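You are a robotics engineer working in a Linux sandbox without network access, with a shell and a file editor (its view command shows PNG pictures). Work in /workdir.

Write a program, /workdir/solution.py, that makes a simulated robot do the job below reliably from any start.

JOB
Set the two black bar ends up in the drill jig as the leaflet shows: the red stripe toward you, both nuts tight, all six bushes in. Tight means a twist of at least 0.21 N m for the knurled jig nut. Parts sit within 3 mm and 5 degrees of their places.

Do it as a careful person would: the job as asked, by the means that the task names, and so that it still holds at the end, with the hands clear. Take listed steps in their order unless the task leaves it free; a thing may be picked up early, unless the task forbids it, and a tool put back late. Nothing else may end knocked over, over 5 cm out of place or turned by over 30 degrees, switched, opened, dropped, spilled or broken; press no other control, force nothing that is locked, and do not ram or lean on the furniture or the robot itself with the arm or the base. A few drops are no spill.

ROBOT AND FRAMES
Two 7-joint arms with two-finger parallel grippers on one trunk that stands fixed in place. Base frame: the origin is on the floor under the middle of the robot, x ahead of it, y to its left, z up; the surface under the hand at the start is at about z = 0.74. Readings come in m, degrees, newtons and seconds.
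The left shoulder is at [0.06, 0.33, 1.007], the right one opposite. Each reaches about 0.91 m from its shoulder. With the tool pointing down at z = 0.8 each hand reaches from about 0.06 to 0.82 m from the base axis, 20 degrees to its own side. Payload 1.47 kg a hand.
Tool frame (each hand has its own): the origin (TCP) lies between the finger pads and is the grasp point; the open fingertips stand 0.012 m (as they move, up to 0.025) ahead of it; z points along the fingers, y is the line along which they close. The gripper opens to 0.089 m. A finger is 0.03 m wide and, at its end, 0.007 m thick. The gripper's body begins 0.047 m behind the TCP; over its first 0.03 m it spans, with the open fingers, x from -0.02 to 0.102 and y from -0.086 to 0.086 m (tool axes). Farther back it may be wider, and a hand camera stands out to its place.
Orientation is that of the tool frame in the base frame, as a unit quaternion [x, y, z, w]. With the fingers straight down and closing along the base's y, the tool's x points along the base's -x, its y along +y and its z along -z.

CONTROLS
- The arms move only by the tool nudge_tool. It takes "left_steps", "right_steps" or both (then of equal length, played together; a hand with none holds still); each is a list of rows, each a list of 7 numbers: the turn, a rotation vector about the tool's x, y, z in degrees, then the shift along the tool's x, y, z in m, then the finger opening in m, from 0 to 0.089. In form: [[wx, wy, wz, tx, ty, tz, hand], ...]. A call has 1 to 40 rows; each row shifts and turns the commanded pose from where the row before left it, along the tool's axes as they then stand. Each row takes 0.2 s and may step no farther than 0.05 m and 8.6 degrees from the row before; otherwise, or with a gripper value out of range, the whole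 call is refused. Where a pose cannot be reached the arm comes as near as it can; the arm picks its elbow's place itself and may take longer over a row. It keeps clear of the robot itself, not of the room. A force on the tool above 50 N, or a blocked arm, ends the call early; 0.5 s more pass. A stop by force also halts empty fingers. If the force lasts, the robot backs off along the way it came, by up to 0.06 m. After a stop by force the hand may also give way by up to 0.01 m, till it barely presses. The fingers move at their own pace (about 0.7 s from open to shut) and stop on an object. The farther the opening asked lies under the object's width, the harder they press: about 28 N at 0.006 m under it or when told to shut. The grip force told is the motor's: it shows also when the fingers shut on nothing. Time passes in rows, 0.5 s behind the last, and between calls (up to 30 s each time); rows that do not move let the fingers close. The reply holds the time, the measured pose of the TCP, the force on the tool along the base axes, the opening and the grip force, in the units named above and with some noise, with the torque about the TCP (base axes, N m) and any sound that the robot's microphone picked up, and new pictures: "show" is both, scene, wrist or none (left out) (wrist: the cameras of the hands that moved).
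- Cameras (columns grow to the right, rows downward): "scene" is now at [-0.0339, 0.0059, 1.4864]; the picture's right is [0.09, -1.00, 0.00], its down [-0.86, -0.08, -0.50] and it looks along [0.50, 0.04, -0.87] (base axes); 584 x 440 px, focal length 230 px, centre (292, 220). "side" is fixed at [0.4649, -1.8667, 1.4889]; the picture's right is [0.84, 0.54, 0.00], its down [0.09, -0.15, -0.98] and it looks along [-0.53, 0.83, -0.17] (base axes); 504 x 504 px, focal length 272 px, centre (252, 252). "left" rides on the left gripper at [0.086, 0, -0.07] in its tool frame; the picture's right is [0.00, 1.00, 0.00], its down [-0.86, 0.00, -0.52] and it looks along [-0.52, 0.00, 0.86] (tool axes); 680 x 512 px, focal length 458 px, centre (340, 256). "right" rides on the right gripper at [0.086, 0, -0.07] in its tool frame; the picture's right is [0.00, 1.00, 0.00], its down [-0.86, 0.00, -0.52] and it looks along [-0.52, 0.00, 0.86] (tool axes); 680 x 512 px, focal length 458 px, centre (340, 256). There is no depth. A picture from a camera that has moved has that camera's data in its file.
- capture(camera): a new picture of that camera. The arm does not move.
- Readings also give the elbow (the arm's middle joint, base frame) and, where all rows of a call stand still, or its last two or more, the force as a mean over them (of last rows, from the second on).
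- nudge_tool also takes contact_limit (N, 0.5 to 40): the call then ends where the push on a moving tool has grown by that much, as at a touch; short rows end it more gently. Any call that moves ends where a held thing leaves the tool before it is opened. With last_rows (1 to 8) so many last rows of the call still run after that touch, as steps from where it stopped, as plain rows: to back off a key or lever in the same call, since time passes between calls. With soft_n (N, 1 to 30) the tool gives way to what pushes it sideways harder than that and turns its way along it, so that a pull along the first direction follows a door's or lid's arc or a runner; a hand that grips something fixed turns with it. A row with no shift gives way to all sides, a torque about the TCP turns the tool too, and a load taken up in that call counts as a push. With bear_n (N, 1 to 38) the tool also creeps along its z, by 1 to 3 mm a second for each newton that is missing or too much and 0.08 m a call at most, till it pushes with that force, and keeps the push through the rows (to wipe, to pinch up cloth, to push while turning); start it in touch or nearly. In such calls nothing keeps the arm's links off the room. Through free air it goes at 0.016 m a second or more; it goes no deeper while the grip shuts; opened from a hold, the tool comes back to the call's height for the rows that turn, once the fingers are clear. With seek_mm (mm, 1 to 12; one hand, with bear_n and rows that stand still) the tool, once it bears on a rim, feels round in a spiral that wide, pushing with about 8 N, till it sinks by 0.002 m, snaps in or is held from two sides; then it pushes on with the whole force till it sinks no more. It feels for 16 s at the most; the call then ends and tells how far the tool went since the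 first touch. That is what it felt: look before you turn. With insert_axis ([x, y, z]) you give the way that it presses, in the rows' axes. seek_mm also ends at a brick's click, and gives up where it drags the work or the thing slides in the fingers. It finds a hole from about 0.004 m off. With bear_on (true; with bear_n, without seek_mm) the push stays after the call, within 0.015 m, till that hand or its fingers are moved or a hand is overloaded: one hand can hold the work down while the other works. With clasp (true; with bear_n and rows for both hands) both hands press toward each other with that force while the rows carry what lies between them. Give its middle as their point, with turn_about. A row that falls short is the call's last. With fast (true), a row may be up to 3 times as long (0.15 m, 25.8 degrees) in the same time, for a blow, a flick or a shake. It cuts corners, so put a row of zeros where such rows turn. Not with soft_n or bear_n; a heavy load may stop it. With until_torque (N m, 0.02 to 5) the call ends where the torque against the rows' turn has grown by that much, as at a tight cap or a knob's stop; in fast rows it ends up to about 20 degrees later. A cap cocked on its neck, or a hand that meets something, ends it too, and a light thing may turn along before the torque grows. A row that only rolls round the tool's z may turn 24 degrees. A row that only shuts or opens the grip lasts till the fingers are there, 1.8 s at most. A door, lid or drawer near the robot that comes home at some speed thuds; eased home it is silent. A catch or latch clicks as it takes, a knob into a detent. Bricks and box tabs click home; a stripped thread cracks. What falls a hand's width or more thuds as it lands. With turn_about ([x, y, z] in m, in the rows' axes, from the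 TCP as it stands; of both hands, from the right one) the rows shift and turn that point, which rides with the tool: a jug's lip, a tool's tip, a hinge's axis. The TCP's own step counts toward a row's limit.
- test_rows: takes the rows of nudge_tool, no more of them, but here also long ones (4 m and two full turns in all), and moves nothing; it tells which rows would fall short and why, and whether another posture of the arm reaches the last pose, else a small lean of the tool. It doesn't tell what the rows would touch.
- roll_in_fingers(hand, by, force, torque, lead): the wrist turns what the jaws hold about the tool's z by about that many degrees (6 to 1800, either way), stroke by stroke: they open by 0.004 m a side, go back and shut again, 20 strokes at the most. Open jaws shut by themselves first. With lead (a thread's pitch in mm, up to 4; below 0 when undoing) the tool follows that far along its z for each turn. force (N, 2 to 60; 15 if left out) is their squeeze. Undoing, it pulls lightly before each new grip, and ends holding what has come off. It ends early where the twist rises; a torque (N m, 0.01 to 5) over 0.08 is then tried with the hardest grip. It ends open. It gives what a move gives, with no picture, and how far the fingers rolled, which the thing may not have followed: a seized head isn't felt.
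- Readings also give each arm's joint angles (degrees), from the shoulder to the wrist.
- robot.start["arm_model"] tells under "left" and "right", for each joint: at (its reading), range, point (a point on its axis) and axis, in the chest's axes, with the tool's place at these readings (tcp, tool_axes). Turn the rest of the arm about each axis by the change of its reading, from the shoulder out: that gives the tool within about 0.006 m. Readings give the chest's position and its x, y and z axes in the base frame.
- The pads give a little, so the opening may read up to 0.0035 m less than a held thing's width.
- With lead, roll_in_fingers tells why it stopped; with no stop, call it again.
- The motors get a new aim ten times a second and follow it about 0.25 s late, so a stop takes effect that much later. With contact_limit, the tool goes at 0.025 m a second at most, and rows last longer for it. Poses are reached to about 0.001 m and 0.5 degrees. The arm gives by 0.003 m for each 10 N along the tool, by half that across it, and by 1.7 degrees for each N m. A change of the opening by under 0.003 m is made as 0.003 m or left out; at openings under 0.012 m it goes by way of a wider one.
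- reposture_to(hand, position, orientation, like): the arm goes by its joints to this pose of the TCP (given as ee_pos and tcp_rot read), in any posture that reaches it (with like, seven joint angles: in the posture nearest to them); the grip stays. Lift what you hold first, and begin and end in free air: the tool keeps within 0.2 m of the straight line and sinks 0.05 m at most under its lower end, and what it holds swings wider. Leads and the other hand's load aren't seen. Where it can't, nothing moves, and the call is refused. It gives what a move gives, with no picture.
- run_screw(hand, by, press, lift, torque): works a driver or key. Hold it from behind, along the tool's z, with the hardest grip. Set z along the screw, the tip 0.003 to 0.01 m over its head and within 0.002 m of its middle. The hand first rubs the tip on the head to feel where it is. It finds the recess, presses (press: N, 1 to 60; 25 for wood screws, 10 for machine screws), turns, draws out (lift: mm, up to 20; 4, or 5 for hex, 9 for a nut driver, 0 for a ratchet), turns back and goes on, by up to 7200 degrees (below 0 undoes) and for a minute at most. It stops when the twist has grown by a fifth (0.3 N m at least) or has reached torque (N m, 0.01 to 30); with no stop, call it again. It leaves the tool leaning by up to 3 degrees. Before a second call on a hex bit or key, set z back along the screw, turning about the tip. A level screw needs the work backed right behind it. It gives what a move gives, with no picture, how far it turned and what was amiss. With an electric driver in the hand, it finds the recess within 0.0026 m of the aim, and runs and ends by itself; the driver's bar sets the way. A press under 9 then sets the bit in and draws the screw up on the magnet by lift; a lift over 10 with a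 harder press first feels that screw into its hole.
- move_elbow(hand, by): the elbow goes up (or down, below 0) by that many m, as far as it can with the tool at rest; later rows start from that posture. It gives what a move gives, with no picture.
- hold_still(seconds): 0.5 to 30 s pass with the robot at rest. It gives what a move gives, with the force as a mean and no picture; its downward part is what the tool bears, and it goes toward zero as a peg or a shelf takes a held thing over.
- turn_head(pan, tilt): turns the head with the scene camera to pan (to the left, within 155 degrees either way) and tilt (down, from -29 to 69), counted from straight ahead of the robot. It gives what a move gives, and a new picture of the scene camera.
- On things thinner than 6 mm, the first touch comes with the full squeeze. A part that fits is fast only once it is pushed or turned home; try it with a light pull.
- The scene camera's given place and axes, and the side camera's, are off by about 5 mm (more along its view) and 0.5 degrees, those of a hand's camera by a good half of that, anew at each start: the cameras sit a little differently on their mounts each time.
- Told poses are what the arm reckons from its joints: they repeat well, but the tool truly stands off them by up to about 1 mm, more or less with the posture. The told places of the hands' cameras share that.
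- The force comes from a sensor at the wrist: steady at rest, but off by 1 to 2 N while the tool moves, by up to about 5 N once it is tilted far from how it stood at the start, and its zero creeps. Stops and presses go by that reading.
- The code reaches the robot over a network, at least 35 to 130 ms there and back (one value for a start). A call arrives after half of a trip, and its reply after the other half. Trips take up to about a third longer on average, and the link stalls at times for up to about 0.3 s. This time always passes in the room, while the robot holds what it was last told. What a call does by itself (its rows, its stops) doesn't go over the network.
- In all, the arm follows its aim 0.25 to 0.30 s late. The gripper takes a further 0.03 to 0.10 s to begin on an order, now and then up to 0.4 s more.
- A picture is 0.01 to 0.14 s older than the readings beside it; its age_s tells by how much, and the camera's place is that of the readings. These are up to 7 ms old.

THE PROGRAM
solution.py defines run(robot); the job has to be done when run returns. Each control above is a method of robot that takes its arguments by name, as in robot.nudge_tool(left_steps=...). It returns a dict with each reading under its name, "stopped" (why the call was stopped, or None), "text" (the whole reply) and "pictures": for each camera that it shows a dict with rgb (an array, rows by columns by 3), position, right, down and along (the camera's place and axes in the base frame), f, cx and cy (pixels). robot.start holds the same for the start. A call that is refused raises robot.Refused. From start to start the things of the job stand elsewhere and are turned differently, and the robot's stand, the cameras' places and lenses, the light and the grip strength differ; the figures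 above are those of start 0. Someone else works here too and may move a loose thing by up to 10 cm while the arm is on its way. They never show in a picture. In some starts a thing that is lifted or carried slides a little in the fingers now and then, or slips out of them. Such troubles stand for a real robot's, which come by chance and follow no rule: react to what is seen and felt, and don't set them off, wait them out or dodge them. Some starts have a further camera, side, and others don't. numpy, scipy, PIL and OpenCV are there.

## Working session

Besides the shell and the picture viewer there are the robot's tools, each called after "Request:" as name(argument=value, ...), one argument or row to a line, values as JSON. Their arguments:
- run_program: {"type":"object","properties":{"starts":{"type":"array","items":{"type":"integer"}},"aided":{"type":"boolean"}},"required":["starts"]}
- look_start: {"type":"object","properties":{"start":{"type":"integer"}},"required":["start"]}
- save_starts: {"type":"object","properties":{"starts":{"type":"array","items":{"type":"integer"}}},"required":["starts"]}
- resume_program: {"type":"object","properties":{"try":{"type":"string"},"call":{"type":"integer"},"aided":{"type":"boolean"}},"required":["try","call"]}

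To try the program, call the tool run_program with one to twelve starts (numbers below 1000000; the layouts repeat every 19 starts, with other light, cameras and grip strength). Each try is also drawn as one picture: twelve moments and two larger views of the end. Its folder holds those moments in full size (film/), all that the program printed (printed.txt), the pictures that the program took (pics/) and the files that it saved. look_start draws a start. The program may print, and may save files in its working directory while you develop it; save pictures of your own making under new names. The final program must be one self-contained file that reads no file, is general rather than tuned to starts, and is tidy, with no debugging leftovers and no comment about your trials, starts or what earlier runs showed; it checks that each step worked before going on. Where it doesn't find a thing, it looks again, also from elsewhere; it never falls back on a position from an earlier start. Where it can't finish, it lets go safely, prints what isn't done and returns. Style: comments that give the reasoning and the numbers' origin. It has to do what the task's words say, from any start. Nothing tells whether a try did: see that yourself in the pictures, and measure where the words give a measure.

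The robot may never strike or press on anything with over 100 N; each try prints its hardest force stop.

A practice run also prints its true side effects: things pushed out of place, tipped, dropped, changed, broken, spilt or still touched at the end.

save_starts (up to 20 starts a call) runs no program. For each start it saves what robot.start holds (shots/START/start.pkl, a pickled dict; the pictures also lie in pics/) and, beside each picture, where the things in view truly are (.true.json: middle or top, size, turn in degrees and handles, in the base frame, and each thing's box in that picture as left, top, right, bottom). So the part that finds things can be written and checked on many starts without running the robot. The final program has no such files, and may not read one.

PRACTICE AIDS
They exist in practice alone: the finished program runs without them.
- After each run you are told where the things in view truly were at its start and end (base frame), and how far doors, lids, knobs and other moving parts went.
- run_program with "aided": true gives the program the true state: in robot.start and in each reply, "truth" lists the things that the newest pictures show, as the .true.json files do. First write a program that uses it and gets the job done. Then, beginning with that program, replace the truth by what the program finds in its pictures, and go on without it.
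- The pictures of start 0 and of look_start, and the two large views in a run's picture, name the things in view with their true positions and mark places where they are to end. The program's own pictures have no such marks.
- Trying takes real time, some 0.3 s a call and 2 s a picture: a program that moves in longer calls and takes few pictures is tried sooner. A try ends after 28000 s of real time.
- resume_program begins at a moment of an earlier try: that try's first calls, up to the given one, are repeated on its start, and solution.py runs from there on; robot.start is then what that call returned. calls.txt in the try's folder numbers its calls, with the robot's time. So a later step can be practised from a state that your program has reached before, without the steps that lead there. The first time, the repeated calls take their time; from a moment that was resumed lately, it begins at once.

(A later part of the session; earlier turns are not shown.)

Request:
run_program(
  starts=[19,20,21,22,23,24,25,26,27,28,29,30],
  aided=true,
)

```text
start 19: the program ran to its end; ended at 1378 s after 567 calls; force stops 0; side effects: none; picture: runs/017_start19/film.png
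truly, at the start (base frame, m): jig bridge plate middle [0.351, 0.14, 0.746], turned -101.0 degrees; jig spigot middle [0.245, 0.175, 0.77], turned -87.0 degrees; jig saddle middle [0.569, 0.058, 0.754], turned 132.0 degrees; black bar end middle [0.473, 0.349, 0.763], turned 163.0 degrees; jig sleeve middle [0.52, 0.27, 0.757], turned -100.0 degrees; jig spigot middle [0.26, -0.125, 0.77], turned -87.0 degrees; jig saddle middle [0.509, -0.048, 0.754], turned -167.0 degrees; black bar end middle [0.425, -0.118, 0.763], turned -3.0 degrees; jig sleeve middle [0.295, 0.277, 0.757], turned 162.0 degrees; thick washer middle [0.263, -0.18, 0.772], turned -87.0 degrees; knurled jig nut middle [0.334, 0.417, 0.748], turned -76.0 degrees; knurled jig nut middle [0.337, -0.191, 0.748], turned 20.0 degrees; jig leaflet middle [0.733, 0.137, 0.873], turned -95.0 degrees; jig parts block middle [0.253, 0.025, 0.757], turned -87.0 degrees; stripped bar end middle [0.486, -0.234, 0.761], turned -180.0 degrees; wooden spindle middle [0.34, -0.24, 0.776], turned -90.0 degrees
truly, at the end (base frame, m): jig bridge plate middle [0.561, 0.44, 0.746], turned 180.0 degrees; jig spigot middle [0.42, 0.145, 0.768], turned -121.0 degrees; jig saddle middle [0.472, 0.145, 0.766], turned 90.0 degrees; black bar end middle [0.476, 0.145, 0.794], turned 0.0 degrees; jig sleeve middle [0.476, 0.168, 0.797], turned -100.0 degrees; thick washer middle [0.242, 0.23, 0.772], turned -87.0 degrees; jig spigot middle [0.42, 0.075, 0.768], turned -60.0 degrees; jig saddle middle [0.472, 0.075, 0.766], turned -90.0 degrees; black bar end middle [0.476, 0.075, 0.794], turned 0.0 degrees; jig sleeve middle [0.472, 0.192, 0.777], turned -153.0 degrees; thick washer middle [0.263, -0.18, 0.772], turned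 -87.0 degrees; middle drill bush middle [0.255, -0.035, 0.762], turned -87.0 degrees; small drill bush middle [0.257, -0.075, 0.762], turned -87.0 degrees; knurled jig nut middle [0.334, 0.417, 0.748], turned -76.0 degrees; knurled jig nut middle [0.337, -0.191, 0.748], turned 20.0 degrees; masking plug middle [0.265, -0.411, 0.758], turned -90.0 degrees
Trying to put in the left spigot: the spigot has left the fingers.
Trying to put in the left bar end: the bar end has left the fingers.
Trying to put in the right sleeve: the sleeve has left the fingers.
Trying to put in the right sleeve: none is to be seen.
Trying to put in the right sleeve: none is to be seen.
Trying to put in the right sleeve: none is to be seen.
Trying to put in the right sleeve: none is to be seen.
Trying to put in the right sleeve: none is to be seen.
Trying to put in the right sleeve: none is to be seen.
Giving up, since there is no way to put in the right sleeve.  Not done: put in the right sleeve; put in the bridge plate; put in the left washer; put in the right washer; put in the left nut; put in the right nut; tighten the left nut; tighten the right nut; tighten the left nut; put in the left small bush; put in the right small bush; put in the left middle bush; put in the right middle bush; put in the left large bush; put in the right large bush.

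start 20: the program ran to its end; ended at 2823 s after 1159 calls; force stops 0; side effects: none; picture: runs/017_start20/film.png
truly, at the start (base frame, m): jig bridge plate middle [0.339, 0.088, 0.746], turned -87.0 degrees; jig spigot middle [0.266, 0.274, 0.77], turned -96.0 degrees; jig saddle middle [0.571, 0.064, 0.754], turned -120.0 degrees; black bar end middle [0.491, 0.427, 0.763], turned 20.0 degrees; jig sleeve middle [0.374, 0.349, 0.757], turned 151.0 degrees; thick washer middle [0.271, 0.329, 0.772], turned -96.0 degrees; large drill bush middle [0.253, 0.145, 0.762], turned -96.0 degrees; jig spigot middle [0.236, -0.025, 0.77], turned -96.0 degrees; jig saddle middle [0.331, -0.108, 0.754], turned 63.0 degrees; black bar end middle [0.478, -0.094, 0.763], turned 2.0 degrees; jig sleeve middle [0.458, -0.011, 0.757], turned -145.0 degrees; thick washer middle [0.231, -0.079, 0.772], turned -96.0 degrees; large drill bush middle [0.249, 0.105, 0.762], turned -96.0 degrees; middle drill bush middle [0.245, 0.065, 0.762], turned -96.0 degrees; knurled jig nut middle [0.365, 0.284, 0.748], turned -74.0 degrees; knurled jig nut middle [0.302, -0.189, 0.748], turned 82.0 degrees
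truly, at the end (base frame, m): jig bridge plate middle [0.472, 0.111, 0.801], turned -90.0 degrees; jig spigot middle [0.42, 0.145, 0.768], turned 11.0 degrees; jig saddle middle [0.472, 0.145, 0.766], turned -90.0 degrees; black bar end middle [0.476, 0.145, 0.794], turned 0.0 degrees; large drill bush middle [0.455, 0.145, 0.807], turned -135.0 degrees; middle drill bush middle [0.473, 0.146, 0.807], turned -45.0 degrees; small drill bush middle [0.491, 0.146, 0.807], turned 45.0 degrees; jig spigot middle [0.42, 0.075, 0.768], turned -90.0 degrees; jig saddle middle [0.472, 0.075, 0.766], turned 90.0 degrees; black bar end middle [0.476, 0.075, 0.794], turned 0.0 degrees; jig sleeve middle [0.472, 0.028, 0.777], turned -149.0 degrees; thick washer middle [0.472, 0.028, 0.809], turned -74.0 degrees; large drill bush middle [0.454, 0.076, 0.807], turned -45.0 degrees; middle drill bush middle [0.473, 0.076, 0.807], turned -45.0 degrees; small drill bush middle [0.49, 0.075, 0.807], turned -42.0 degrees; knurled jig nut middle [0.472, 0.192, 0.82], turned 11.0 degrees
Trying to put in the left spigot: the spigot has left the fingers.
Trying to put in the left saddle: the saddle has left the fingers.
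Trying to put in the left bar end: the bar end has left the fingers.
Trying to put in the left bar end: the left hand was stopped: stopped in row 8 (left hand): the arm was blocked (hand on something outside); the commanded pose is now the measured one.
Trying to put in the left bar end: the left hand was stopped: stopped in row 5 (left hand): the arm was blocked; the commanded pose is now the measured one.
Trying to put in the left bar end: the left hand was stopped: stopped in row 2 (left hand): the arm was blocked; the commanded pose is now the measured one.
Trying to put in the right bar end: the bar end has left the fingers.
Trying to put in the left washer: the washer has left the fingers.
Trying to put in the left nut: the nut isn't where it was.
Trying to put in the left nut: the nut isn't where it was.
Trying to put in the left nut: the nut has left the fingers.
Trying to tighten the left nut: the nut stands 4 mm too high.
Trying to put in the left small bush: the small bush has left the fingers.
Trying to put in the right small bush: the small bush has left the fingers.

start 21: the program ran to its end; ended at 1385 s after 466 calls; force stops 0; side effects: dj spigot on the floor; picture: runs/017_start21/film.png
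truly, at the start (base frame, m): jig bridge plate middle [0.431, 0.17, 0.746], turned -103.0 degrees; jig saddle middle [0.441, 0.343, 0.754], turned 170.0 degrees; black bar end middle [0.607, 0.403, 0.763], turned 65.0 degrees; jig sleeve middle [0.684, 0.138, 0.757], turned -60.0 degrees; jig spigot middle [0.34, 0.063, 0.77], turned -89.0 degrees; jig saddle middle [0.607, 0.012, 0.754], turned -18.0 degrees; black bar end middle [0.541, -0.068, 0.763], turned 0.0 degrees; jig sleeve middle [0.382, -0.085, 0.757], turned -49.0 degrees; thick washer middle [0.34, 0.008, 0.772], turned -89.0 degrees; large drill bush middle [0.339, 0.193, 0.762], turned -89.0 degrees; middle drill bush middle [0.339, 0.153, 0.762], turned -89.0 degrees; small drill bush middle [0.339, 0.113, 0.762], turned -89.0 degrees; knurled jig nut middle [0.415, 0.413, 0.748], turned 170.0 degrees; knurled jig nut middle [0.442, 0.027, 0.748], turned -51.0 degrees; wooden spindle middle [0.44, -0.19, 0.776], turned -90.0 degrees; jig parts block middle [0.338, 0.213, 0.757], turned -89.0 degrees
truly, at the end (base frame, m): jig bridge plate middle [0.431, 0.17, 0.746], turned -103.0 degrees; jig spigot middle [0.52, 0.195, 0.768], turned -135.0 degrees; jig saddle middle [0.441, 0.343, 0.754], turned 170.0 degrees; black bar end middle [0.607, 0.403, 0.763], turned 65.0 degrees; jig sleeve middle [0.684, 0.138, 0.757], turned -60.0 degrees; jig saddle middle [0.607, 0.012, 0.754], turned -18.0 degrees; black bar end middle [0.541, -0.068, 0.763], turned 0.0 degrees; jig sleeve middle [0.382, -0.085, 0.757], turned -49.0 degrees; thick washer middle [0.341, 0.008, 0.772], turned -89.0 degrees; middle drill bush middle [0.339, 0.153, 0.762], turned -89.0 degrees; small drill bush middle [0.339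, 0.113, 0.762], turned -89.0 degrees; knurled jig nut middle [0.442, 0.027, 0.748], turned -51.0 degrees; masking plug middle [0.365, -0.407, 0.758], turned -90.0 degrees; masking plug middle [0.365, -0.361, 0.758], turned -90.0 degrees; plug block middle [0.365, -0.43, 0.748], turned -90.0 degrees; masking cap middle [0.365, -0.28, 0.748], turned -90.0 degrees
Trying to put in the right spigot: the spigot has left the fingers.
Trying to put in the right spigot: none is to be seen.
Trying to put in the right spigot: none is to be seen.
Trying to put in the right spigot: none is to be seen.
Trying to put in the right spigot: none is to be seen.
Trying to put in the right spigot: none is to be seen.
Trying to put in the right spigot: none is to be seen.
Giving up, since there is no way to put in the right spigot.  Not done: put in the right spigot; put in the left saddle; put in the right saddle; put in the left bar end; put in the right bar end; put in the left sleeve; put in the right sleeve; put in the bridge plate; put in the left washer; put in the right washer; put in the left nut; put in the right nut; tighten the left nut; tighten the right nut; tighten the left nut; put in the left small bush; put in the right small bush; put in the left middle bush; put in the right middle bush; put in the left large bush; put in the right large bush.

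start 22: the program ran to its end; ended at 2190 s after 913 calls; force stops 0; side effects: none; picture: runs/017_start22/film.png
truly, at the start (base frame, m): jig bridge plate middle [0.392, 0.112, 0.746], turned -90.0 degrees; jig spigot middle [0.314, 0.248, 0.77], turned -89.0 degrees; jig saddle middle [0.507, 0.269, 0.754], turned -132.0 degrees; black bar end middle [0.429, 0.415, 0.763], turned -20.0 degrees; jig sleeve middle [0.535, -0.028, 0.757], turned 137.0 degrees; thick washer middle [0.313, 0.303, 0.772], turned -89.0 degrees; large drill bush middle [0.316, 0.118, 0.762], turned -89.0 degrees; jig spigot middle [0.319, -0.052, 0.77], turned -89.0 degrees; jig saddle middle [0.614, -0.008, 0.754], turned -163.0 degrees; black bar end middle [0.542, -0.124, 0.763], turned 37.0 degrees; jig sleeve middle [0.28, -0.148, 0.757], turned 0.0 degrees; thick washer middle [0.319, -0.107, 0.772], turned -89.0 degrees; large drill bush middle [0.316, 0.078, 0.762], turned -89.0 degrees; middle drill bush middle [0.317, 0.038, 0.762], turned -89.0 degrees; small drill bush middle [0.318, -0.002, 0.762], turned -89.0 degrees; knurled jig nut middle [0.569, 0.257, 0.748], turned 63.0 degrees
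truly, at the end (base frame, m): jig bridge plate middle [0.522, 0.11, 0.801], turned -90.0 degrees; jig saddle middle [0.522, 0.146, 0.766], turned -90.0 degrees; black bar end middle [0.526, 0.146, 0.794], turned 0.0 degrees; jig sleeve middle [0.522, 0.193, 0.777], turned 133.0 degrees; thick washer middle [0.522, 0.192, 0.809], turned -105.0 degrees; large drill bush middle [0.63, 0.212, 0.748], turned 0.0 degrees; middle drill bush middle [0.521, 0.145, 0.807], turned -135.0 degrees; small drill bush middle [0.54, 0.145, 0.807], turned -135.0 degrees; jig spigot middle [0.47, 0.075, 0.768], turned -59.0 degrees; jig saddle middle [0.522, 0.075, 0.766], turned -90.0 degrees; black bar end middle [0.526, 0.075, 0.794], turned 0.0 degrees; jig sleeve middle [0.522, 0.028, 0.777], turned 81.0 degrees; thick washer middle [0.522, 0.028, 0.809], turned -59.0 degrees; large drill bush middle [0.316, 0.078, 0.762], turned -89.0 degrees; middle drill bush middle [0.521, 0.075, 0.807], turned -45.0 degrees; small drill bush middle [0.54, 0.075, 0.807], turned -45.0 degrees
Trying to put in the right sleeve: the sleeve has left the fingers.
Trying to put in the left nut: the nut has left the fingers.
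Trying to put in the right small bush: the small bush has left the fingers.
Trying to put in the right small bush: no hand can take the small bush.
Trying to put in the right small bush: no hand can take the small bush.
Trying to put in the left large bush: the large bush has left the fingers.
Trying to put in the left large bush: no hand can take the large bush.
Trying to put in the left large bush: no hand can take the large bush.
Trying to put in the left large bush: no hand can take the large bush.
Trying to put in the left large bush: no hand can take the large bush.
Trying to put in the left large bush: no hand can take the large bush.
Trying to put in the left large bush: the large bush isn't where it was.
Giving up, since there is no way to put in the left large bush.  Not done: put in the left large bush; put in the right large bush.

start 23: the program ran to its end; ended at 1185 s after 475 calls; force stops 0; side effects: none; picture: runs/017_start23/film.png
truly, at the start (base frame, m): jig bridge plate middle [0.341, 0.104, 0.746], turned -94.0 degrees; jig spigot middle [0.264, 0.228, 0.77], turned -90.0 degrees; jig saddle middle [0.572, 0.175, 0.754], turned 58.0 degrees; black bar end middle [0.515, 0.37, 0.763], turned 13.0 degrees; jig sleeve middle [0.568, 0.12, 0.757], turned 14.0 degrees; thick washer middle [0.263, 0.283, 0.772], turned -90.0 degrees; large drill bush middle [0.265, 0.098, 0.762], turned -90.0 degrees; jig spigot middle [0.266, -0.072, 0.77], turned -90.0 degrees; jig saddle middle [0.567, 0.008, 0.754], turned -103.0 degrees; black bar end middle [0.402, -0.106, 0.763], turned -167.0 degrees; jig sleeve middle [0.445, -0.036, 0.757], turned 135.0 degrees; thick washer middle [0.266, -0.127, 0.772], turned -90.0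 degrees; knurled jig nut middle [0.396, 0.415, 0.748], turned 85.0 degrees; knurled jig nut middle [0.319, -0.182, 0.748], turned -70.0 degrees; wooden spindle middle [0.34, -0.24, 0.776], turned -90.0 degrees; wooden spindle middle [0.34, -0.305, 0.776], turned -90.0 degrees
truly, at the end (base frame, m): jig bridge plate middle [0.341, 0.104, 0.746], turned -94.0 degrees; jig spigot middle [0.42, 0.145, 0.768], turned -120.0 degrees; jig saddle middle [0.472, 0.145, 0.766], turned -90.0 degrees; black bar end middle [0.475, 0.145, 0.794], turned 0.0 degrees; jig sleeve middle [0.58, 0.219, 0.757], turned 15.0 degrees; thick washer middle [0.263, 0.283, 0.772], turned -90.0 degrees; large drill bush middle [0.265, 0.098, 0.762], turned -90.0 degrees; jig spigot middle [0.42, 0.075, 0.768], turned -56.0 degrees; jig saddle middle [0.472, 0.075, 0.766], turned -90.0 degrees; black bar end middle [0.368, -0.021, 0.755], turned 178.0 degrees; jig sleeve middle [0.445, -0.036, 0.757], turned 135.0 degrees; thick washer middle [0.267, -0.127, 0.772], turned -90.0 degrees; middle drill bush middle [0.265, 0.018, 0.762], turned -90.0 degrees; small drill bush middle [0.266, -0.022, 0.762], turned -90.0 degrees; knurled jig nut middle [0.396, 0.415, 0.748], turned 85.0 degrees; knurled jig nut middle [0.319, -0.182, 0.748], turned -70.0 degrees
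Trying to put in the left saddle: the saddle has left the fingers.
Trying to put in the right saddle: the saddle has left the fingers.
Trying to put in the right bar end: the bar end has left the fingers.
Trying to put in the right bar end: no hand can take the bar end.
Trying to put in the right bar end: no hand can take the bar end.
Trying to put in the right bar end: no hand can take the bar end.
Trying to put in the right bar end: no hand can take the bar end.
Trying to put in the right bar end: no hand can take the bar end.
Trying to put in the right bar end: no hand can take the bar end.
Giving up, since there is no way to put in the right bar end.  Not done: put in the right bar end; put in the left sleeve; put in the right sleeve; put in the bridge plate; put in the left washer; put in the right washer; put in the left nut; put in the right nut; tighten the left nut; tighten the right nut; tighten the left nut; put in the left small bush; put in the right small bush; put in the left middle bush; put in the right middle bush; put in the left large bush; put in the right large bush.

start 24: the program ran to its end; ended at 1824 s after 771 calls; force stops 0; side effects: none; picture: runs/017_start24/film.png
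truly, at the start (base frame, m): jig bridge plate middle [0.341, 0.123, 0.746], turned -92.0 degrees; jig spigot middle [0.261, 0.19, 0.77], turned -93.0 degrees; jig saddle middle [0.327, -0.016, 0.754], turned -9.0 degrees; black bar end middle [0.376, 0.368, 0.763], turned -65.0 degrees; jig sleeve middle [0.472, 0.208, 0.757], turned 116.0 degrees; thick washer middle [0.264, 0.245, 0.772], turned -93.0 degrees; large drill bush middle [0.256, 0.06, 0.762], turned -93.0 degrees; middle drill bush middle [0.257, 0.1, 0.762], turned -93.0 degrees; small drill bush middle [0.259, 0.14, 0.762], turned -93.0 degrees; jig saddle middle [0.595, 0.02, 0.754], turned -57.0 degrees; black bar end middle [0.492, -0.163, 0.763], turned -142.0 degrees; large drill bush middle [0.254, 0.02, 0.762], turned -93.0 degrees; knurled jig nut middle [0.504, 0.294, 0.748], turned 97.0 degrees; knurled jig nut middle [0.341, -0.076, 0.748], turned 113.0 degrees; jig parts block middle [0.255, 0.04, 0.757], turned -93.0 degrees; wooden spindle middle [0.34, -0.29, 0.776], turned -90.0 degrees
truly, at the end (base frame, m): jig bridge plate middle [0.472, 0.06, 0.801], turned -90.0 degrees; jig spigot middle [0.42, 0.095, 0.768], turned -132.0 degrees; jig saddle middle [0.472, 0.025, 0.766], turned -90.0 degrees; black bar end middle [0.476, 0.095, 0.794], turned 0.0 degrees; thick washer middle [0.472, 0.142, 0.809], turned -121.0 degrees; large drill bush middle [0.454, 0.095, 0.807], turned -135.0 degrees; middle drill bush middle [0.472, 0.095, 0.807], turned -135.0 degrees; small drill bush middle [0.489, 0.095, 0.807], turned 43.0 degrees; jig spigot middle [0.42, 0.025, 0.768], turned 146.0 degrees; jig saddle middle [0.472, 0.095, 0.766], turned -90.0 degrees; black bar end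 middle [0.475, 0.025, 0.794], turned 0.0 degrees; jig sleeve middle [0.472, -0.022, 0.777], turned -179.0 degrees; thick washer middle [0.472, -0.022, 0.809], turned -105.0 degrees; large drill bush middle [0.454, 0.025, 0.807], turned -47.0 degrees; middle drill bush middle [0.471, 0.025, 0.807], turned -45.0 degrees; small drill bush middle [0.49, 0.025, 0.807], turned -45.0 degrees
Trying to put in the left spigot: the spigot has left the fingers.
Trying to put in the right spigot: the spigot has left the fingers.
Trying to put in the left bar end: the bar end has left the fingers.
Trying to put in the left bar end: the left hand was stopped: stopped in row 9 (left hand): the arm was blocked; the commanded pose is now the measured one.

start 25: the program ran to its end; ended at 2179 s after 879 calls; force stops 0; side effects: none; picture: runs/017_start25/film.png
truly, at the start (base frame, m): jig bridge plate middle [0.445, 0.037, 0.746], turned -85.0 degrees; jig spigot middle [0.358, 0.181, 0.77], turned -91.0 degrees; jig saddle middle [0.472, 0.23, 0.754], turned 99.0 degrees; black bar end middle [0.497, 0.323, 0.763], turned -180.0 degrees; jig sleeve middle [0.521, 0.231, 0.757], turned 74.0 degrees; thick washer middle [0.359, 0.236, 0.772], turned -91.0 degrees; large drill bush middle [0.357, 0.051, 0.762], turned -91.0 degrees; middle drill bush middle [0.357, 0.091, 0.762], turned -91.0 degrees; small drill bush middle [0.358, 0.131, 0.762], turned -91.0 degrees; jig spigot middle [0.355, -0.119, 0.77], turned -91.0 degrees; jig saddle middle [0.672, 0.005, 0.754], turned 128.0 degrees; black bar end middle [0.521, -0.18, 0.763], turned -154.0 degrees; jig sleeve middle [0.334, -0.256, 0.757], turned -31.0 degrees; thick washer middle [0.354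, -0.174, 0.772], turned -91.0 degrees; large drill bush middle [0.356, 0.011, 0.762], turned -91.0 degrees; middle drill bush middle [0.356, -0.029, 0.762], turned -91.0 degrees
truly, at the end (base frame, m): jig bridge plate middle [0.571, 0.061, 0.801], turned -90.0 degrees; jig spigot middle [0.52, 0.095, 0.768], turned -120.0 degrees; jig saddle middle [0.572, 0.095, 0.766], turned 90.0 degrees; black bar end middle [0.576, 0.095, 0.794], turned 0.0 degrees; thick washer middle [0.572, 0.142, 0.809], turned -91.0 degrees; large drill bush middle [0.554, 0.095, 0.807], turned -135.0 degrees; middle drill bush middle [0.571, 0.095, 0.807], turned -46.0 degrees; small drill bush middle [0.59, 0.096, 0.807], turned -45.0 degrees; jig spigot middle [0.52, 0.025, 0.768], turned -60.0 degrees; jig saddle middle [0.572, 0.025, 0.766], turned 90.0 degrees; black bar end middle [0.576, 0.025, 0.794], turned 0.0 degrees; jig sleeve middle [0.572, -0.022, 0.777], turned -148.0 degrees; thick washer middle [0.572, -0.022, 0.809], turned -75.0 degrees; large drill bush middle [0.553, 0.026, 0.807], turned -45.0 degrees; middle drill bush middle [0.572, 0.026, 0.807], turned -45.0 degrees; small drill bush middle [0.59, 0.026, 0.807], turned -45.0 degrees
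Trying to put in the right bar end: the bar end has left the fingers.
Trying to put in the left sleeve: the sleeve has left the fingers.
Trying to put in the right sleeve: the sleeve has left the fingers.
Trying to put in the left nut: the nut has left the fingers.
Trying to put in the left nut: the nut isn't where it was.
Trying to put in the right nut: the nut isn't to be seen in its place.

start 26: the program ran to its end; ended at 1605 s after 664 calls; force stops 0; side effects: none; picture: runs/017_start26/film.png
truly, at the start (base frame, m): jig bridge plate middle [0.336, 0.1, 0.746], turned -94.0 degrees; jig saddle middle [0.287, 0.386, 0.754], turned 25.0 degrees; black bar end middle [0.467, 0.355, 0.763], turned -71.0 degrees; jig sleeve middle [0.591, 0.096, 0.757], turned -49.0 degrees; jig saddle middle [0.312, -0.209, 0.754], turned 87.0 degrees; black bar end middle [0.534, -0.186, 0.763], turned 6.0 degrees; jig sleeve middle [0.545, 0.244, 0.757], turned -163.0 degrees; knurled jig nut middle [0.347, 0.233, 0.748], turned 106.0 degrees; knurled jig nut middle [0.567, -0.044, 0.748], turned -175.0 degrees; stripped bar end middle [0.486, -0.284, 0.761], turned -180.0 degrees; wooden spindle middle [0.34, -0.29, 0.776], turned -90.0 degrees; stripped bar end middle [0.486, -0.35, 0.761], turned -180.0 degrees; wooden spindle middle [0.34, -0.355, 0.776], turned -90.0 degrees; jig parts block middle [0.244, 0.05, 0.757], turned -91.0 degrees; masking cap middle [0.265, -0.314, 0.748], turned -90.0 degrees; jig leaflet middle [0.756, 0.096, 0.873], turned -79.0 degrees
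truly, at the end (base frame, m): jig bridge plate middle [0.472, 0.059, 0.801], turned -90.0 degrees; jig spigot middle [0.42, 0.095, 0.768], turned -85.0 degrees; black bar end middle [0.476, 0.095, 0.794], turned 0.0 degrees; jig sleeve middle [0.472, -0.022, 0.777], turned 11.0 degrees; jig spigot middle [0.42, 0.025, 0.768], turned -169.0 degrees; jig saddle middle [0.472, 0.025, 0.766], turned 90.0 degrees; black bar end middle [0.475, 0.025, 0.794], turned 0.0 degrees; thick washer middle [0.472, -0.022, 0.809], turned -104.0 degrees; small drill bush middle [0.49, 0.025, 0.807], turned -135.0 degrees; knurled jig nut middle [0.472, -0.022, 0.82], turned -169.0 degrees; wooden spindle middle [0.34, -0.355, 0.776], turned -90.0 degrees; masking plug middle [0.265, -0.461, 0.758], turned -90.0 degrees; wooden spindle middle [0.34, -0.29, 0.776], turned -90.0 degrees; masking cap middle [0.265, -0.38, 0.748], turned -90.0 degrees; masking collar middle [0.34, -0.431, 0.744], turned -90.0 degrees; masking collar middle [0.34, -0.497, 0.744], turned -90.0 degrees
Trying to put in the left spigot: the spigot has left the fingers.
Trying to put in the right spigot: the spigot has left the fingers.
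Trying to put in the left bar end: the bar end has left the fingers.

start 27: the program ran to its end; ended at 1339 s after 442 calls; force stops 0; side effects: dj spigot on the floor; picture: runs/017_start27/film.png
truly, at the start (base frame, m): jig bridge plate middle [0.43, 0.196, 0.746], turned -97.0 degrees; jig spigot middle [0.355, 0.292, 0.77], turned -91.0 degrees; jig saddle middle [0.462, 0.367, 0.754], turned -132.0 degrees; black bar end middle [0.509, 0.485, 0.763], turned -143.0 degrees; jig sleeve middle [0.549, 0.389, 0.757], turned -42.0 degrees; thick washer middle [0.356, 0.347, 0.772], turned -91.0 degrees; large drill bush middle [0.352, 0.162, 0.762], turned -91.0 degrees; middle drill bush middle [0.353, 0.202, 0.762], turned -91.0 degrees; jig spigot middle [0.349, -0.008, 0.77], turned -91.0 degrees; jig saddle middle [0.655, 0.006, 0.754], turned -140.0 degrees; black bar end middle [0.54, -0.094, 0.763], turned -15.0 degrees; jig sleeve middle [0.415, -0.025, 0.757], turned -100.0 degrees; thick washer middle [0.348, -0.063, 0.772], turned -91.0 degrees; large drill bush middle [0.352, 0.122, 0.762], turned -91.0 degrees; middle drill bush middle [0.351, 0.082, 0.762], turned -91.0 degrees; small drill bush middle [0.35, 0.042, 0.762], turned -91.0 degrees
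truly, at the end (base frame, m): jig bridge plate middle [0.43, 0.196, 0.746], turned -97.0 degrees; jig spigot middle [0.52, 0.195, 0.768], turned -120.0 degrees; black bar end middle [0.509, 0.485, 0.763], turned -143.0 degrees; large drill bush middle [0.352, 0.162, 0.762], turned -91.0 degrees; middle drill bush middle [0.353, 0.202, 0.762], turned -91.0 degrees; small drill bush middle [0.354, 0.242, 0.762], turned -91.0 degrees; jig saddle middle [0.655, 0.006, 0.754], turned -140.0 degrees; black bar end middle [0.54, -0.094, 0.763], turned -15.0 degrees; jig sleeve middle [0.415, -0.025, 0.757], turned -100.0 degrees; thick washer middle [0.348, -0.063, 0.772], turned -91.0 degrees; large drill bush middle [0.352, 0.122, 0.762], turned -91.0 degrees; middle drill bush middle [0.351, 0.082, 0.762], turned -91.0 degrees; small drill bush middle [0.35, 0.042, 0.762], turned -100.0 degrees; knurled jig nut middle [0.566, -0.018, 0.748], turned 79.0 degrees; masking plug middle [0.365, -0.407, 0.758], turned -90.0 degrees; masking plug middle [0.365, -0.361, 0.758], turned -90.0 degrees
Trying to put in the right spigot: the spigot has left the fingers.
Trying to put in the right spigot: none is to be seen.
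Trying to put in the right spigot: the fingers met something beside the spigot.
Trying to put in the right spigot: none is to be seen.
Trying to put in the right spigot: none is to be seen.
Trying to put in the right spigot: none is to be seen.
Trying to put in the right spigot: none is to be seen.
Giving up, since there is no way to put in the right spigot.  Not done: put in the right spigot; put in the left saddle; put in the right saddle; put in the left bar end; put in the right bar end; put in the left sleeve; put in the right sleeve; put in the bridge plate; put in the left washer; put in the right washer; put in the left nut; put in the right nut; tighten the left nut; tighten the right nut; tighten the left nut; put in the left small bush; put in the right small bush; put in the left middle bush; put in the right middle bush; put in the left large bush; put in the right large bush.

start 28: the program ran to its end; ended at 1705 s after 718 calls; force stops 0; side effects: none; picture: runs/017_start28/film.png
truly, at the start (base frame, m): jig bridge plate middle [0.383, 0.096, 0.746], turned -94.0 degrees; jig spigot middle [0.292, 0.23, 0.77], turned -88.0 degrees; jig saddle middle [0.519, 0.307, 0.754], turned -19.0 degrees; black bar end middle [0.371, 0.309, 0.763], turned -102.0 degrees; jig sleeve middle [0.54, -0.016, 0.757], turned -177.0 degrees; thick washer middle [0.29, 0.285, 0.772], turned -88.0 degrees; large drill bush middle [0.296, 0.101, 0.762], turned -88.0 degrees; middle drill bush middle [0.295, 0.14, 0.762], turned -88.0 degrees; small drill bush middle [0.294, 0.18, 0.762], turned -88.0 degrees; jig spigot middle [0.303, -0.069, 0.77], turned -88.0 degrees; jig saddle middle [0.615, 0.104, 0.754], turned -30.0 degrees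; black bar end middle [0.407, -0.107, 0.763], turned 123.0 degrees; jig sleeve middle [0.308, -0.198, 0.757], turned 151.0 degrees; thick washer middle [0.305, -0.124, 0.772], turned -88.0 degrees; large drill bush middle [0.298, 0.061, 0.762], turned -88.0 degrees; middle drill bush middle [0.299, 0.021, 0.762], turned -88.0 degrees
truly, at the end (base frame, m): jig bridge plate middle [0.522, 0.11, 0.801], turned -90.0 degrees; jig spigot middle [0.47, 0.145, 0.768], turned -120.0 degrees; jig saddle middle [0.522, 0.145, 0.766], turned -90.0 degrees; black bar end middle [0.526, 0.145, 0.794], turned 0.0 degrees; thick washer middle [0.522, 0.193, 0.809], turned -90.0 degrees; large drill bush middle [0.504, 0.144, 0.807], turned -135.0 degrees; middle drill bush middle [0.522, 0.145, 0.807], turned -45.0 degrees; small drill bush middle [0.54, 0.145, 0.807], turned -45.0 degrees; jig spigot middle [0.47, 0.075, 0.768], turned -50.0 degrees; jig saddle middle [0.522, 0.075, 0.766], turned -90.0 degrees; black bar end middle [0.525, 0.075, 0.794], turned 0.0 degrees; jig sleeve middle [0.522, 0.028, 0.777], turned 173.0 degrees; thick washer middle [0.522, 0.028, 0.809], turned -60.0 degrees; large drill bush middle [0.504, 0.074, 0.807], turned -45.0 degrees; middle drill bush middle [0.522, 0.075, 0.807], turned -50.0 degrees; small drill bush middle [0.54, 0.075, 0.807], turned -45.0 degrees
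Trying to put in the right spigot: the spigot has left the fingers.
Trying to put in the right spigot: the spigot isn't where it was.
Trying to put in the right middle bush: the middle bush has left the fingers.

start 29: the program ran to its end; ended at 763 s after 363 calls; force stops 0; side effects: none; picture: runs/017_start29/film.png
truly, at the start (base frame, m): jig bridge plate middle [0.404, 0.43, 0.746], turned -98.0 degrees; jig spigot middle [0.343, 0.233, 0.77], turned -92.0 degrees; jig saddle middle [0.563, 0.296, 0.754], turned -119.0 degrees; black bar end middle [0.505, 0.43, 0.763], turned -73.0 degrees; jig sleeve middle [0.423, 0.255, 0.757], turned -44.0 degrees; thick washer middle [0.345, 0.288, 0.772], turned -92.0 degrees; large drill bush middle [0.339, 0.103, 0.762], turned -92.0 degrees; middle drill bush middle [0.34, 0.143, 0.762], turned -92.0 degrees; small drill bush middle [0.342, 0.183, 0.762], turned -92.0 degrees; jig spigot middle [0.334, -0.067, 0.77], turned -92.0 degrees; jig saddle middle [0.538, -0.025, 0.754], turned 66.0 degrees; black bar end middle [0.525, -0.12, 0.763], turned -23.0 degrees; jig sleeve middle [0.394, 0.134, 0.757], turned -73.0 degrees; thick washer middle [0.332, -0.121, 0.772], turned -92.0 degrees; large drill bush middle [0.338, 0.063, 0.762], turned -92.0 degrees; middle drill bush middle [0.337, 0.023, 0.762], turned -92.0 degrees
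truly, at the end (base frame, m): jig bridge plate middle [0.525, 0.132, 0.818], turned -96.0 degrees; jig spigot middle [0.47, 0.145, 0.768], turned -121.0 degrees; jig saddle middle [0.522, 0.145, 0.766], turned -90.0 degrees; black bar end middle [0.526, 0.145, 0.794], turned 0.0 degrees; jig sleeve middle [0.522, 0.192, 0.777], turned -73.0 degrees; thick washer middle [0.345, 0.289, 0.772], turned -92.0 degrees; large drill bush middle [0.339, 0.104, 0.762], turned -92.0 degrees; middle drill bush middle [0.34, 0.144, 0.762], turned -92.0 degrees; small drill bush middle [0.342, 0.184, 0.762], turned -92.0 degrees; jig spigot middle [0.47, 0.075, 0.768], turned -60.0 degrees; jig saddle middle [0.522, 0.076, 0.766], turned -90.0 degrees; black bar end middle [0.526, 0.076, 0.794], turned 0.0 degrees; jig sleeve middle [0.522, 0.028, 0.778], turned -81.0 degrees; thick washer middle [0.332, -0.121, 0.772], turned -92.0 degrees; large drill bush middle [0.338, 0.064, 0.762], turned -92.0 degrees; middle drill bush middle [0.337, 0.024, 0.762], turned -92.0 degrees
Trying to put in the right saddle: the saddle has left the fingers.
Trying to put in the bridge plate: the bridge plate has left the fingers.
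Trying to put in the bridge plate: none is to be seen.
Trying to put in the bridge plate: none is to be seen.
Trying to put in the bridge plate: none is to be seen.
Trying to put in the bridge plate: none is to be seen.
Trying to put in the bridge plate: none is to be seen.
Trying to put in the bridge plate: none is to be seen.
Giving up, since there is no way to put in the bridge plate.  Not done: put in the bridge plate; put in the left washer; put in the right washer; put in the left nut; put in the right nut; tighten the left nut; tighten the right nut; tighten the left nut; put in the left small bush; put in the right small bush; put in the left middle bush; put in the right middle bush; put in the left large bush; put in the right large bush.

start 30: the program ran to its end; ended at 1473 s after 597 calls; force stops 0; side effects: none; picture: runs/017_start30/film.png
truly, at the start (base frame, m): jig bridge plate middle [0.421, 0.103, 0.746], turned -93.0 degrees; jig spigot middle [0.336, 0.252, 0.77], turned -90.0 degrees; jig saddle middle [0.537, 0.214, 0.754], turned 46.0 degrees; black bar end middle [0.486, 0.318, 0.763], turned 164.0 degrees; jig sleeve middle [0.648, 0.199, 0.757], turned -133.0 degrees; thick washer middle [0.336, 0.307, 0.772], turned -90.0 degrees; large drill bush middle [0.337, 0.122, 0.762], turned -90.0 degrees; middle drill bush middle [0.337, 0.162, 0.762], turned -90.0 degrees; small drill bush middle [0.336, 0.202, 0.762], turned -90.0 degrees; jig spigot middle [0.338, -0.048, 0.77], turned -90.0 degrees; jig saddle middle [0.68, 0.089, 0.754], turned -119.0 degrees; black bar end middle [0.521, -0.222, 0.763], turned -177.0 degrees; jig sleeve middle [0.665, -0.018, 0.757], turned -149.0 degrees; thick washer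 middle [0.338, -0.103, 0.772], turned -90.0 degrees; large drill bush middle [0.337, 0.082, 0.762], turned -90.0 degrees; middle drill bush middle [0.337, 0.042, 0.762], turned -90.0 degrees
truly, at the end (base frame, m): jig bridge plate middle [0.421, 0.103, 0.746], turned -93.0 degrees; jig spigot middle [0.52, 0.095, 0.768], turned -123.0 degrees; jig saddle middle [0.572, 0.095, 0.766], turned 90.0 degrees; black bar end middle [0.576, 0.095, 0.794], turned 0.0 degrees; large drill bush middle [0.337, 0.122, 0.762], turned -90.0 degrees; middle drill bush middle [0.337, 0.162, 0.762], turned -90.0 degrees; small drill bush middle [0.336, 0.202, 0.762], turned -90.0 degrees; jig spigot middle [0.52, 0.025, 0.768], turned -58.0 degrees; jig saddle middle [0.572, 0.025, 0.766], turned -90.0 degrees; black bar end middle [0.576, 0.025, 0.77], turned 0.0 degrees; jig sleeve middle [0.571, 0.142, 0.777], turned -156.0 degrees; thick washer middle [0.338, -0.103, 0.772], turned -90.0 degrees; large drill bush middle [0.337, 0.082, 0.762], turned -90.0 degrees; middle drill bush middle [0.337, 0.042, 0.762], turned -90.0 degrees; small drill bush middle [0.337, 0.002, 0.762], turned -90.0 degrees; knurled jig nut middle [0.518, -0.122, 0.748], turned 57.0 degrees
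Trying to put in the left saddle: the saddle has left the fingers.
Trying to put in the left saddle: the saddle isn't where it was.
Trying to put in the right bar end: the bar end has left the fingers.
Trying to put in the left sleeve: the sleeve has left the fingers.
Trying to put in the left sleeve: the sleeve has left the fingers.
Trying to put in the right sleeve: none is to be seen.
Trying to put in the right sleeve: the fingers met something over the sleeve.
Trying to put in the right sleeve: none is to be seen.
Trying to put in the right sleeve: no hand can take the sleeve.
Trying to put in the right sleeve: the fingers met something over the sleeve.
Trying to put in the right sleeve: the fingers met something over the sleeve.
Trying to put in the right sleeve: no hand can take the sleeve.
Giving up, since there is no way to put in the right sleeve.  Not done: put in the right sleeve; put in the bridge plate; put in the left washer; put in the right washer; put in the left nut; put in the right nut; tighten the left nut; tighten the right nut; tighten the left nut; put in the left small bush; put in the right small bush; put in the left middle bush; put in the right middle bush; put in the left large bush; put in the right large bush.
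```

```bash
cd /workdir; for s in 20 24; do echo "#### $s"; grep -n -E "DROP|puzzled|stock|!!|== (move_aside|put_down|reach_for|free_hand)" runs/017_start$s/log.txt | awk '/DROP.*bar end/{f=1} f{print; n++} n>22{exit}' | cut -c1-220; done
```

```text
#### 20
372:== DROP put in the left bar end [439. 314. 879.]
374:!!  Trying to put in the left bar end: the bar end has left the fingers.
375:== free_hand
397:   puzzled bar end 0.64 [449. 334. 755.] [-0.06  1.    0.07]
408:   puzzled bar end 0.61 [476. -94. 756.] [-0.03  0.01  1.  ]
409:   stock [('bridge plate', [340, 87, 739]), ('sleeve', [459, -12, 740]), ('sleeve', [373, 349, 740]), ('nut', [303, -189, 739]), ('nut', [537, 277, 741]), ('bar end', [394, 333, 757], [-0.06, 1.0, 0.07]), ('bar end',
410:== move_aside bar end[393.7 333.3 756.7]
411:== reach_for bar end[393.7 333.3 756.7]
428:== put_down
457:== move_aside bar end[460.  400.  756.3]
458:== reach_for bar end[460.  400.  756.3]
474:== put_down
503:!!  Trying to put in the left bar end: the left hand was stopped: stopped in row 8 (left hand): the arm was blocked (hand on something outside); the commanded pose is now the measured one.
504:== free_hand
507:!!  Trying to put in the left bar end: the left hand was stopped: stopped in row 5 (left hand): the arm was blocked; the commanded pose is now the measured one.
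508:== free_hand
511:!!  Trying to put in the left bar end: the left hand was stopped: stopped in row 2 (left hand): the arm was blocked; the commanded pose is now the measured one.
512:== free_hand
535:   puzzled bar end 0.6 [598. 246. 756.] [-0.03 -0.    1.  ]
546:   puzzled bar end 0.62 [476. -94. 756.] [-0.03  0.02  1.  ]
547:   stock [('bridge plate', [340, 87, 739]), ('sleeve', [373, 350, 739]), ('sleeve', [459, -12, 739]), ('nut', [303, -189, 740]), ('nut', [536, 277, 741]), ('bar end', [600, 192, 741]), ('bar end', [422, -95, 741])]
548:== reach_for bar end[600.1 191.9 741.2]
611:== reach_for bar end[422.5 -95.5 740.9]
#### 24
376:== DROP put in the left bar end [386. 289. 881.]
378:!!  Trying to put in the left bar end: the bar end has left the fingers.
379:== free_hand
401:   puzzled bar end 0.68 [427. 276. 755.] [-0.07 -1.    0.07]
412:   puzzled bar end 0.62 [ 495. -162.  756.] [-0.03 -0.    1.  ]
413:   stock [('bridge plate', [342, 123, 740]), ('sleeve', [291, -231, 740]), ('sleeve', [472, 207, 740]), ('nut', [368, -57, 740]), ('nut', [505, 293, 740]), ('bar end', [442, 330, 757], [-0.07, -1.0, 0.07]), ('bar end
414:== move_aside bar end[442.1 329.7 757. ]
415:== reach_for bar end[442.1 329.7 757. ]
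431:== put_down
460:== move_aside bar end[620.   20.  756.3]
461:== reach_for bar end[620.   20.  756.3]
477:== put_down
505:!!  Trying to put in the left bar end: the left hand was stopped: stopped in row 9 (left hand): the arm was blocked; the commanded pose is now the measured one.
506:== free_hand
536:   puzzled bar end 0.68 [438. 338. 756.] [-0.03  0.01  1.  ]
547:   puzzled bar end 0.64 [ 494. -162.  756.] [-0.03 -0.01  1.  ]
548:   stock [('bridge plate', [342, 123, 739]), ('sleeve', [291, -231, 740]), ('sleeve', [472, 207, 740]), ('nut', [368, -57, 740]), ('nut', [505, 293, 740]), ('bar end', [401, 300, 741]), ('bar end', [537, -129, 741])]
549:== reach_for bar end[400.7 300.1 740.7]
611:== reach_for bar end[ 536.7 -129.1  741.2]
670:== reach_for sleeve[472.2 207.  739.8]
706:== reach_for sleeve[ 291.1 -231.   740.1]
742:== reach_for bridge plate[342.4 122.7 739.5]
781:== reach_for washer[260.1 242.6 770.3]
```

```bash
cd /workdir && sed -n 458,520p runs/017_start20/log.txt | grep -v "f[0-9]* see_hold" | cut -c1-200; echo; sed -n 495,512p runs/017_start24/log.txt | cut -c1-200
```

```text
== reach_for bar end[460.  400.  756.3]
   c283 l nudge2  t688 [446.6 338.1 910.2] F [ 0.   0.2 -0.1] w28.8 q3 -1  
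   c284 l repos  t693 [418.4 267.3 910. ] F [-1.1  0.8  0.7] w28.8 q3 4  
   c285 l nudge11 {'contact_limit': 6} t696 [419.4 265.6 858.2] F [-1.3  0.5  0.8] w28.8 q3 5  
   c286 l nudge1 {'show': 'wrist'} t697 [419.3 265.7 858.3] F [-1.2  0.4  0.6] w28.8 q3 5  
  f673 reach_for bar end v[73] share 0.58 moved [ 1.51 -0.52  0.03  0.    0.   -0.11]
  f674 reach_for bar end v[73] share 0.57 moved [ 0.    0.01  0.01 -0.    0.   -0.  ]
   c287 l nudge11 {'contact_limit': 6} t700 [419.5 266.9 805.5] F [-1.1  0.4  0.1] w28.8 q3 4  
   c288 l nudge1 {'show': 'wrist'} t700 [419.5 266.7 805.7] F [-1.4  0.6  0.6] w28.8 q3 4  
  f675 reach_for bar end v[73, 74] share 0.54 moved [-0.09  0.01 -0.08  0.    0.    0.06]
  f676 reach_for bar end v[74] share 0.51 moved [ 0.   -0.02  0.   -0.    0.   -0.  ]
   c289 l nudge1  t701 [419.5 266.7 805.7] F [-1.1  0.4  0.4] w28.8 q3 4  
   c290 l nudge13 {'contact_limit': 6} t705 [419.6 266.8 768. ] F [-0.8  0.4  1. ] w28.8 q3 0  
   c291 l nudge2  t706 [419.4 267.3 767.9] F [-1.1  0.9  0.7] w22.0 q3 0  
   c292 l nudge5  t708 [419.4 267.2 786.1] F [-0.9  0.9 -0.1] w22.0 q3 1  
   c293 l nudge5  t710 [418.4 266.8 909.9] F [-1.   0.8 -0.1] w22.0 q3 2  
== put_down
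   c294 l repos  t712 [ 380.4  169.9 1050.5] F [-0.2  0.5 -0.7] w22.0 q3 2  
   c295 l repos  t714 [583.  332.9 909.5] F [-0.6  0.7 -1.1] w22.0 q3 -35  
   c296 l nudge23 {'contact_limit': 6} t720 [583.2 333.4 800.4] F [-0.8  0.5 -1.1] w22.0 q3 -32  
   c297 l nudge1 {'show': 'wrist'} t720 [583.  333.3 800.6] F [-0.4  0.5 -1.2] w22.0 q3 -32  
   c298 l nudge4  t722 [583.9 333.1 786.2] F [-0.6  0.5 -1.2] w22.0 q3 -32  
   c299 l nudge14 {'contact_limit': 2.5} t725 [584.  332.8 779.8] F [-0.6  0.2  0. ] w22.0 q3 -33 STOP stopped in row 10 (left hand): TOUCH 
   c300 l nudge2  t726 [583.8 332.9 780. ] F [-0.8  0.7 -0.5] w29.2 q3 -33  
   c301 l nudge8  t728 [574.5 335.2 791. ] F [-0.3  1.1 -0.8] w29.2 q3 -33 STOP stopped in row 8 (left hand): the arm was blocked (hand on something outside); the commanded pose is now the measured on
!!  Trying to put in the left bar end: the left hand was stopped: stopped in row 8 (left hand): the arm was blocked (hand on something outside); the commanded pose is now the measured one.
== free_hand
   c302 l nudge2  t730 [574.6 334.8 790.7] F [-0.4  0.4 -0.4] w36.0 q3 -33  {'hardest press of base, trunk or arm so far': '54 N', 'stops so far': 1}
   c303 l nudge5  t731 [574.3 335.1 870.4] F [-0.4  0.7 -0.6] w36.0 q3 -36 STOP stopped in row 5 (left hand): the arm was blocked; the commanded pose is now the measured one {'hardest press of base, t
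!!  Trying to put in the left bar end: the left hand was stopped: stopped in row 5 (left hand): the arm was blocked; the commanded pose is now the measured one.
== free_hand
   c304 l nudge2  t732 [575.5 335.3 871.4] F [-0.4  0.7 -0.4] w43.2 q3 -36  {'hardest press of base, trunk or arm so far': '54 N', 'stops so far': 2}
   c305 l nudge2  t734 [574.8 335.1 897.5] F [-0.3  1.4 -0.3] w43.2 q3 -37 STOP stopped in row 2 (left hand): the arm was blocked; the commanded pose is now the measured one {'hardest press of base, t
!!  Trying to put in the left bar end: the left hand was stopped: stopped in row 2 (left hand): the arm was blocked; the commanded pose is now the measured one.
== free_hand
   c306 l nudge2  t735 [574.9 335.  897.2] F [-0.6  0.7 -0.7] w50.0 q3 -37  {'hardest press of base, trunk or arm so far': '54 N', 'stops so far': 3}
   c307 l nudge1  t736 [574.8 334.5 909.7] F [-0.7  0.6 -0.6] w50.0 q3 -37  {'hardest press of base, trunk or arm so far': '54 N', 'stops so far': 3}
== survey
   c308 l nudge2  t737 [574.9 334.6 909.8] F [-0.6  0.9 -0.5] w88.8 q3 -37  {'hardest press of base, trunk or arm so far': '54 N', 'stops so far': 3}
   c309 l repos  t742 [ 469.9  354.1 1079.9] F [0.3 0.4 0.1] w88.8 q3 -2  {'hardest press of base, trunk or arm so far': '54 N', 'stops so far': 3}
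   c310 l nudge1 {'show': 'wrist'} t743 [ 470.   354.2 1079.8] F [0.2 0.3 0.1] w88.8 q3 -2  {'hardest press of base, trunk or arm so far': '54 N', 'stops so far': 3}
   c311 l repos  t745 [ 469.9   79.1 1079.4] F [ 0.2  0.4 -0.4] w88.8 q3 3  {'hardest press of base, trunk or arm so far': '54 N', 'stops so far': 3}
   c312 l nudge1 {'show': 'wrist'} t745 [ 469.9   79.6 1079.7] F [ 0.1  0.6 -0.3] w88.8 q3 3  {'hardest press of base, trunk or arm so far': '54 N', 'stops so far': 3}

  f579 see_hold bar end v[78] share 0.30 moved [ 0.15 -0.2   0.17 -0.32 -0.18  0.62]
  f580 see_hold bar end v[78] share 0.34 moved [ 0.06  0.12 -0.09 -0.12 -0.61 -0.26]
  f581 see_hold bar end v[78] share 0.35 moved [-0.14  0.48 -0.64  0.43 -0.28  0.29]
  f582 see_hold bar end v[78] share 0.35 moved [-0.1   0.07  0.84  0.4   1.15  0.53]
  f583 see_hold bar end v[78] share 0.29 moved [-0.29 -0.09 -1.18  0.01  0.09  0.07]
  f584 see_hold bar end v[78] share 0.32 moved [-0.34 -0.07 -0.37  1.01  0.43 -0.44]
   c320 l nudge4  t715 [504.9 383.3 784.9] F [-0.1 -0.1 -1.1] w22.0 q3 -16  
   c321 l nudge14 {'contact_limit': 2.5} t718 [504.8 383.3 778.2] F [0.1 0.2 0. ] w22.0 q3 -16 STOP stopped in row 11 (left hand): TOUCH 
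   c322 l nudge2  t719 [504.8 383.3 778.2] F [ 0.1  0.3 -0.4] w29.2 q3 -16  
   c323 l nudge9  t721 [522.6 394.9 796. ] F [-0.3  0.  -0.4] w29.2 q3 -15 STOP stopped in row 9 (left hand): the arm was blocked; the commanded pose is now the measured one {'stops so far': 1}
!!  Trying to put in the left bar end: the left hand was stopped: stopped in row 9 (left hand): the arm was blocked; the commanded pose is now the measured one.
== free_hand
   c324 l nudge2  t722 [522.6 395.  796.1] F [-0.2 -0.1 -0.5] w36.4 q3 -15  {'stops so far': 1}
   c325 l nudge5  t724 [521.9 394.2 911.4] F [ 0.1  0.  -0.5] w36.4 q3 -14  {'stops so far': 1}
== survey
   c326 l nudge2  t725 [522.5 394.6 910.5] F [-0.1  0.1 -0.4] w88.8 q3 -14  {'stops so far': 1}
   c327 l repos  t728 [ 379.9  169.7 1050.3] F [-0.1  0.2 -0.6] w88.8 q3 0  {'stops so far': 1}
   c328 l repos  t730 [ 470.2  302.1 1080.1] F [-0.1 -0.1 -0.6] w88.8 q3 37  {'stops so far': 1}
```

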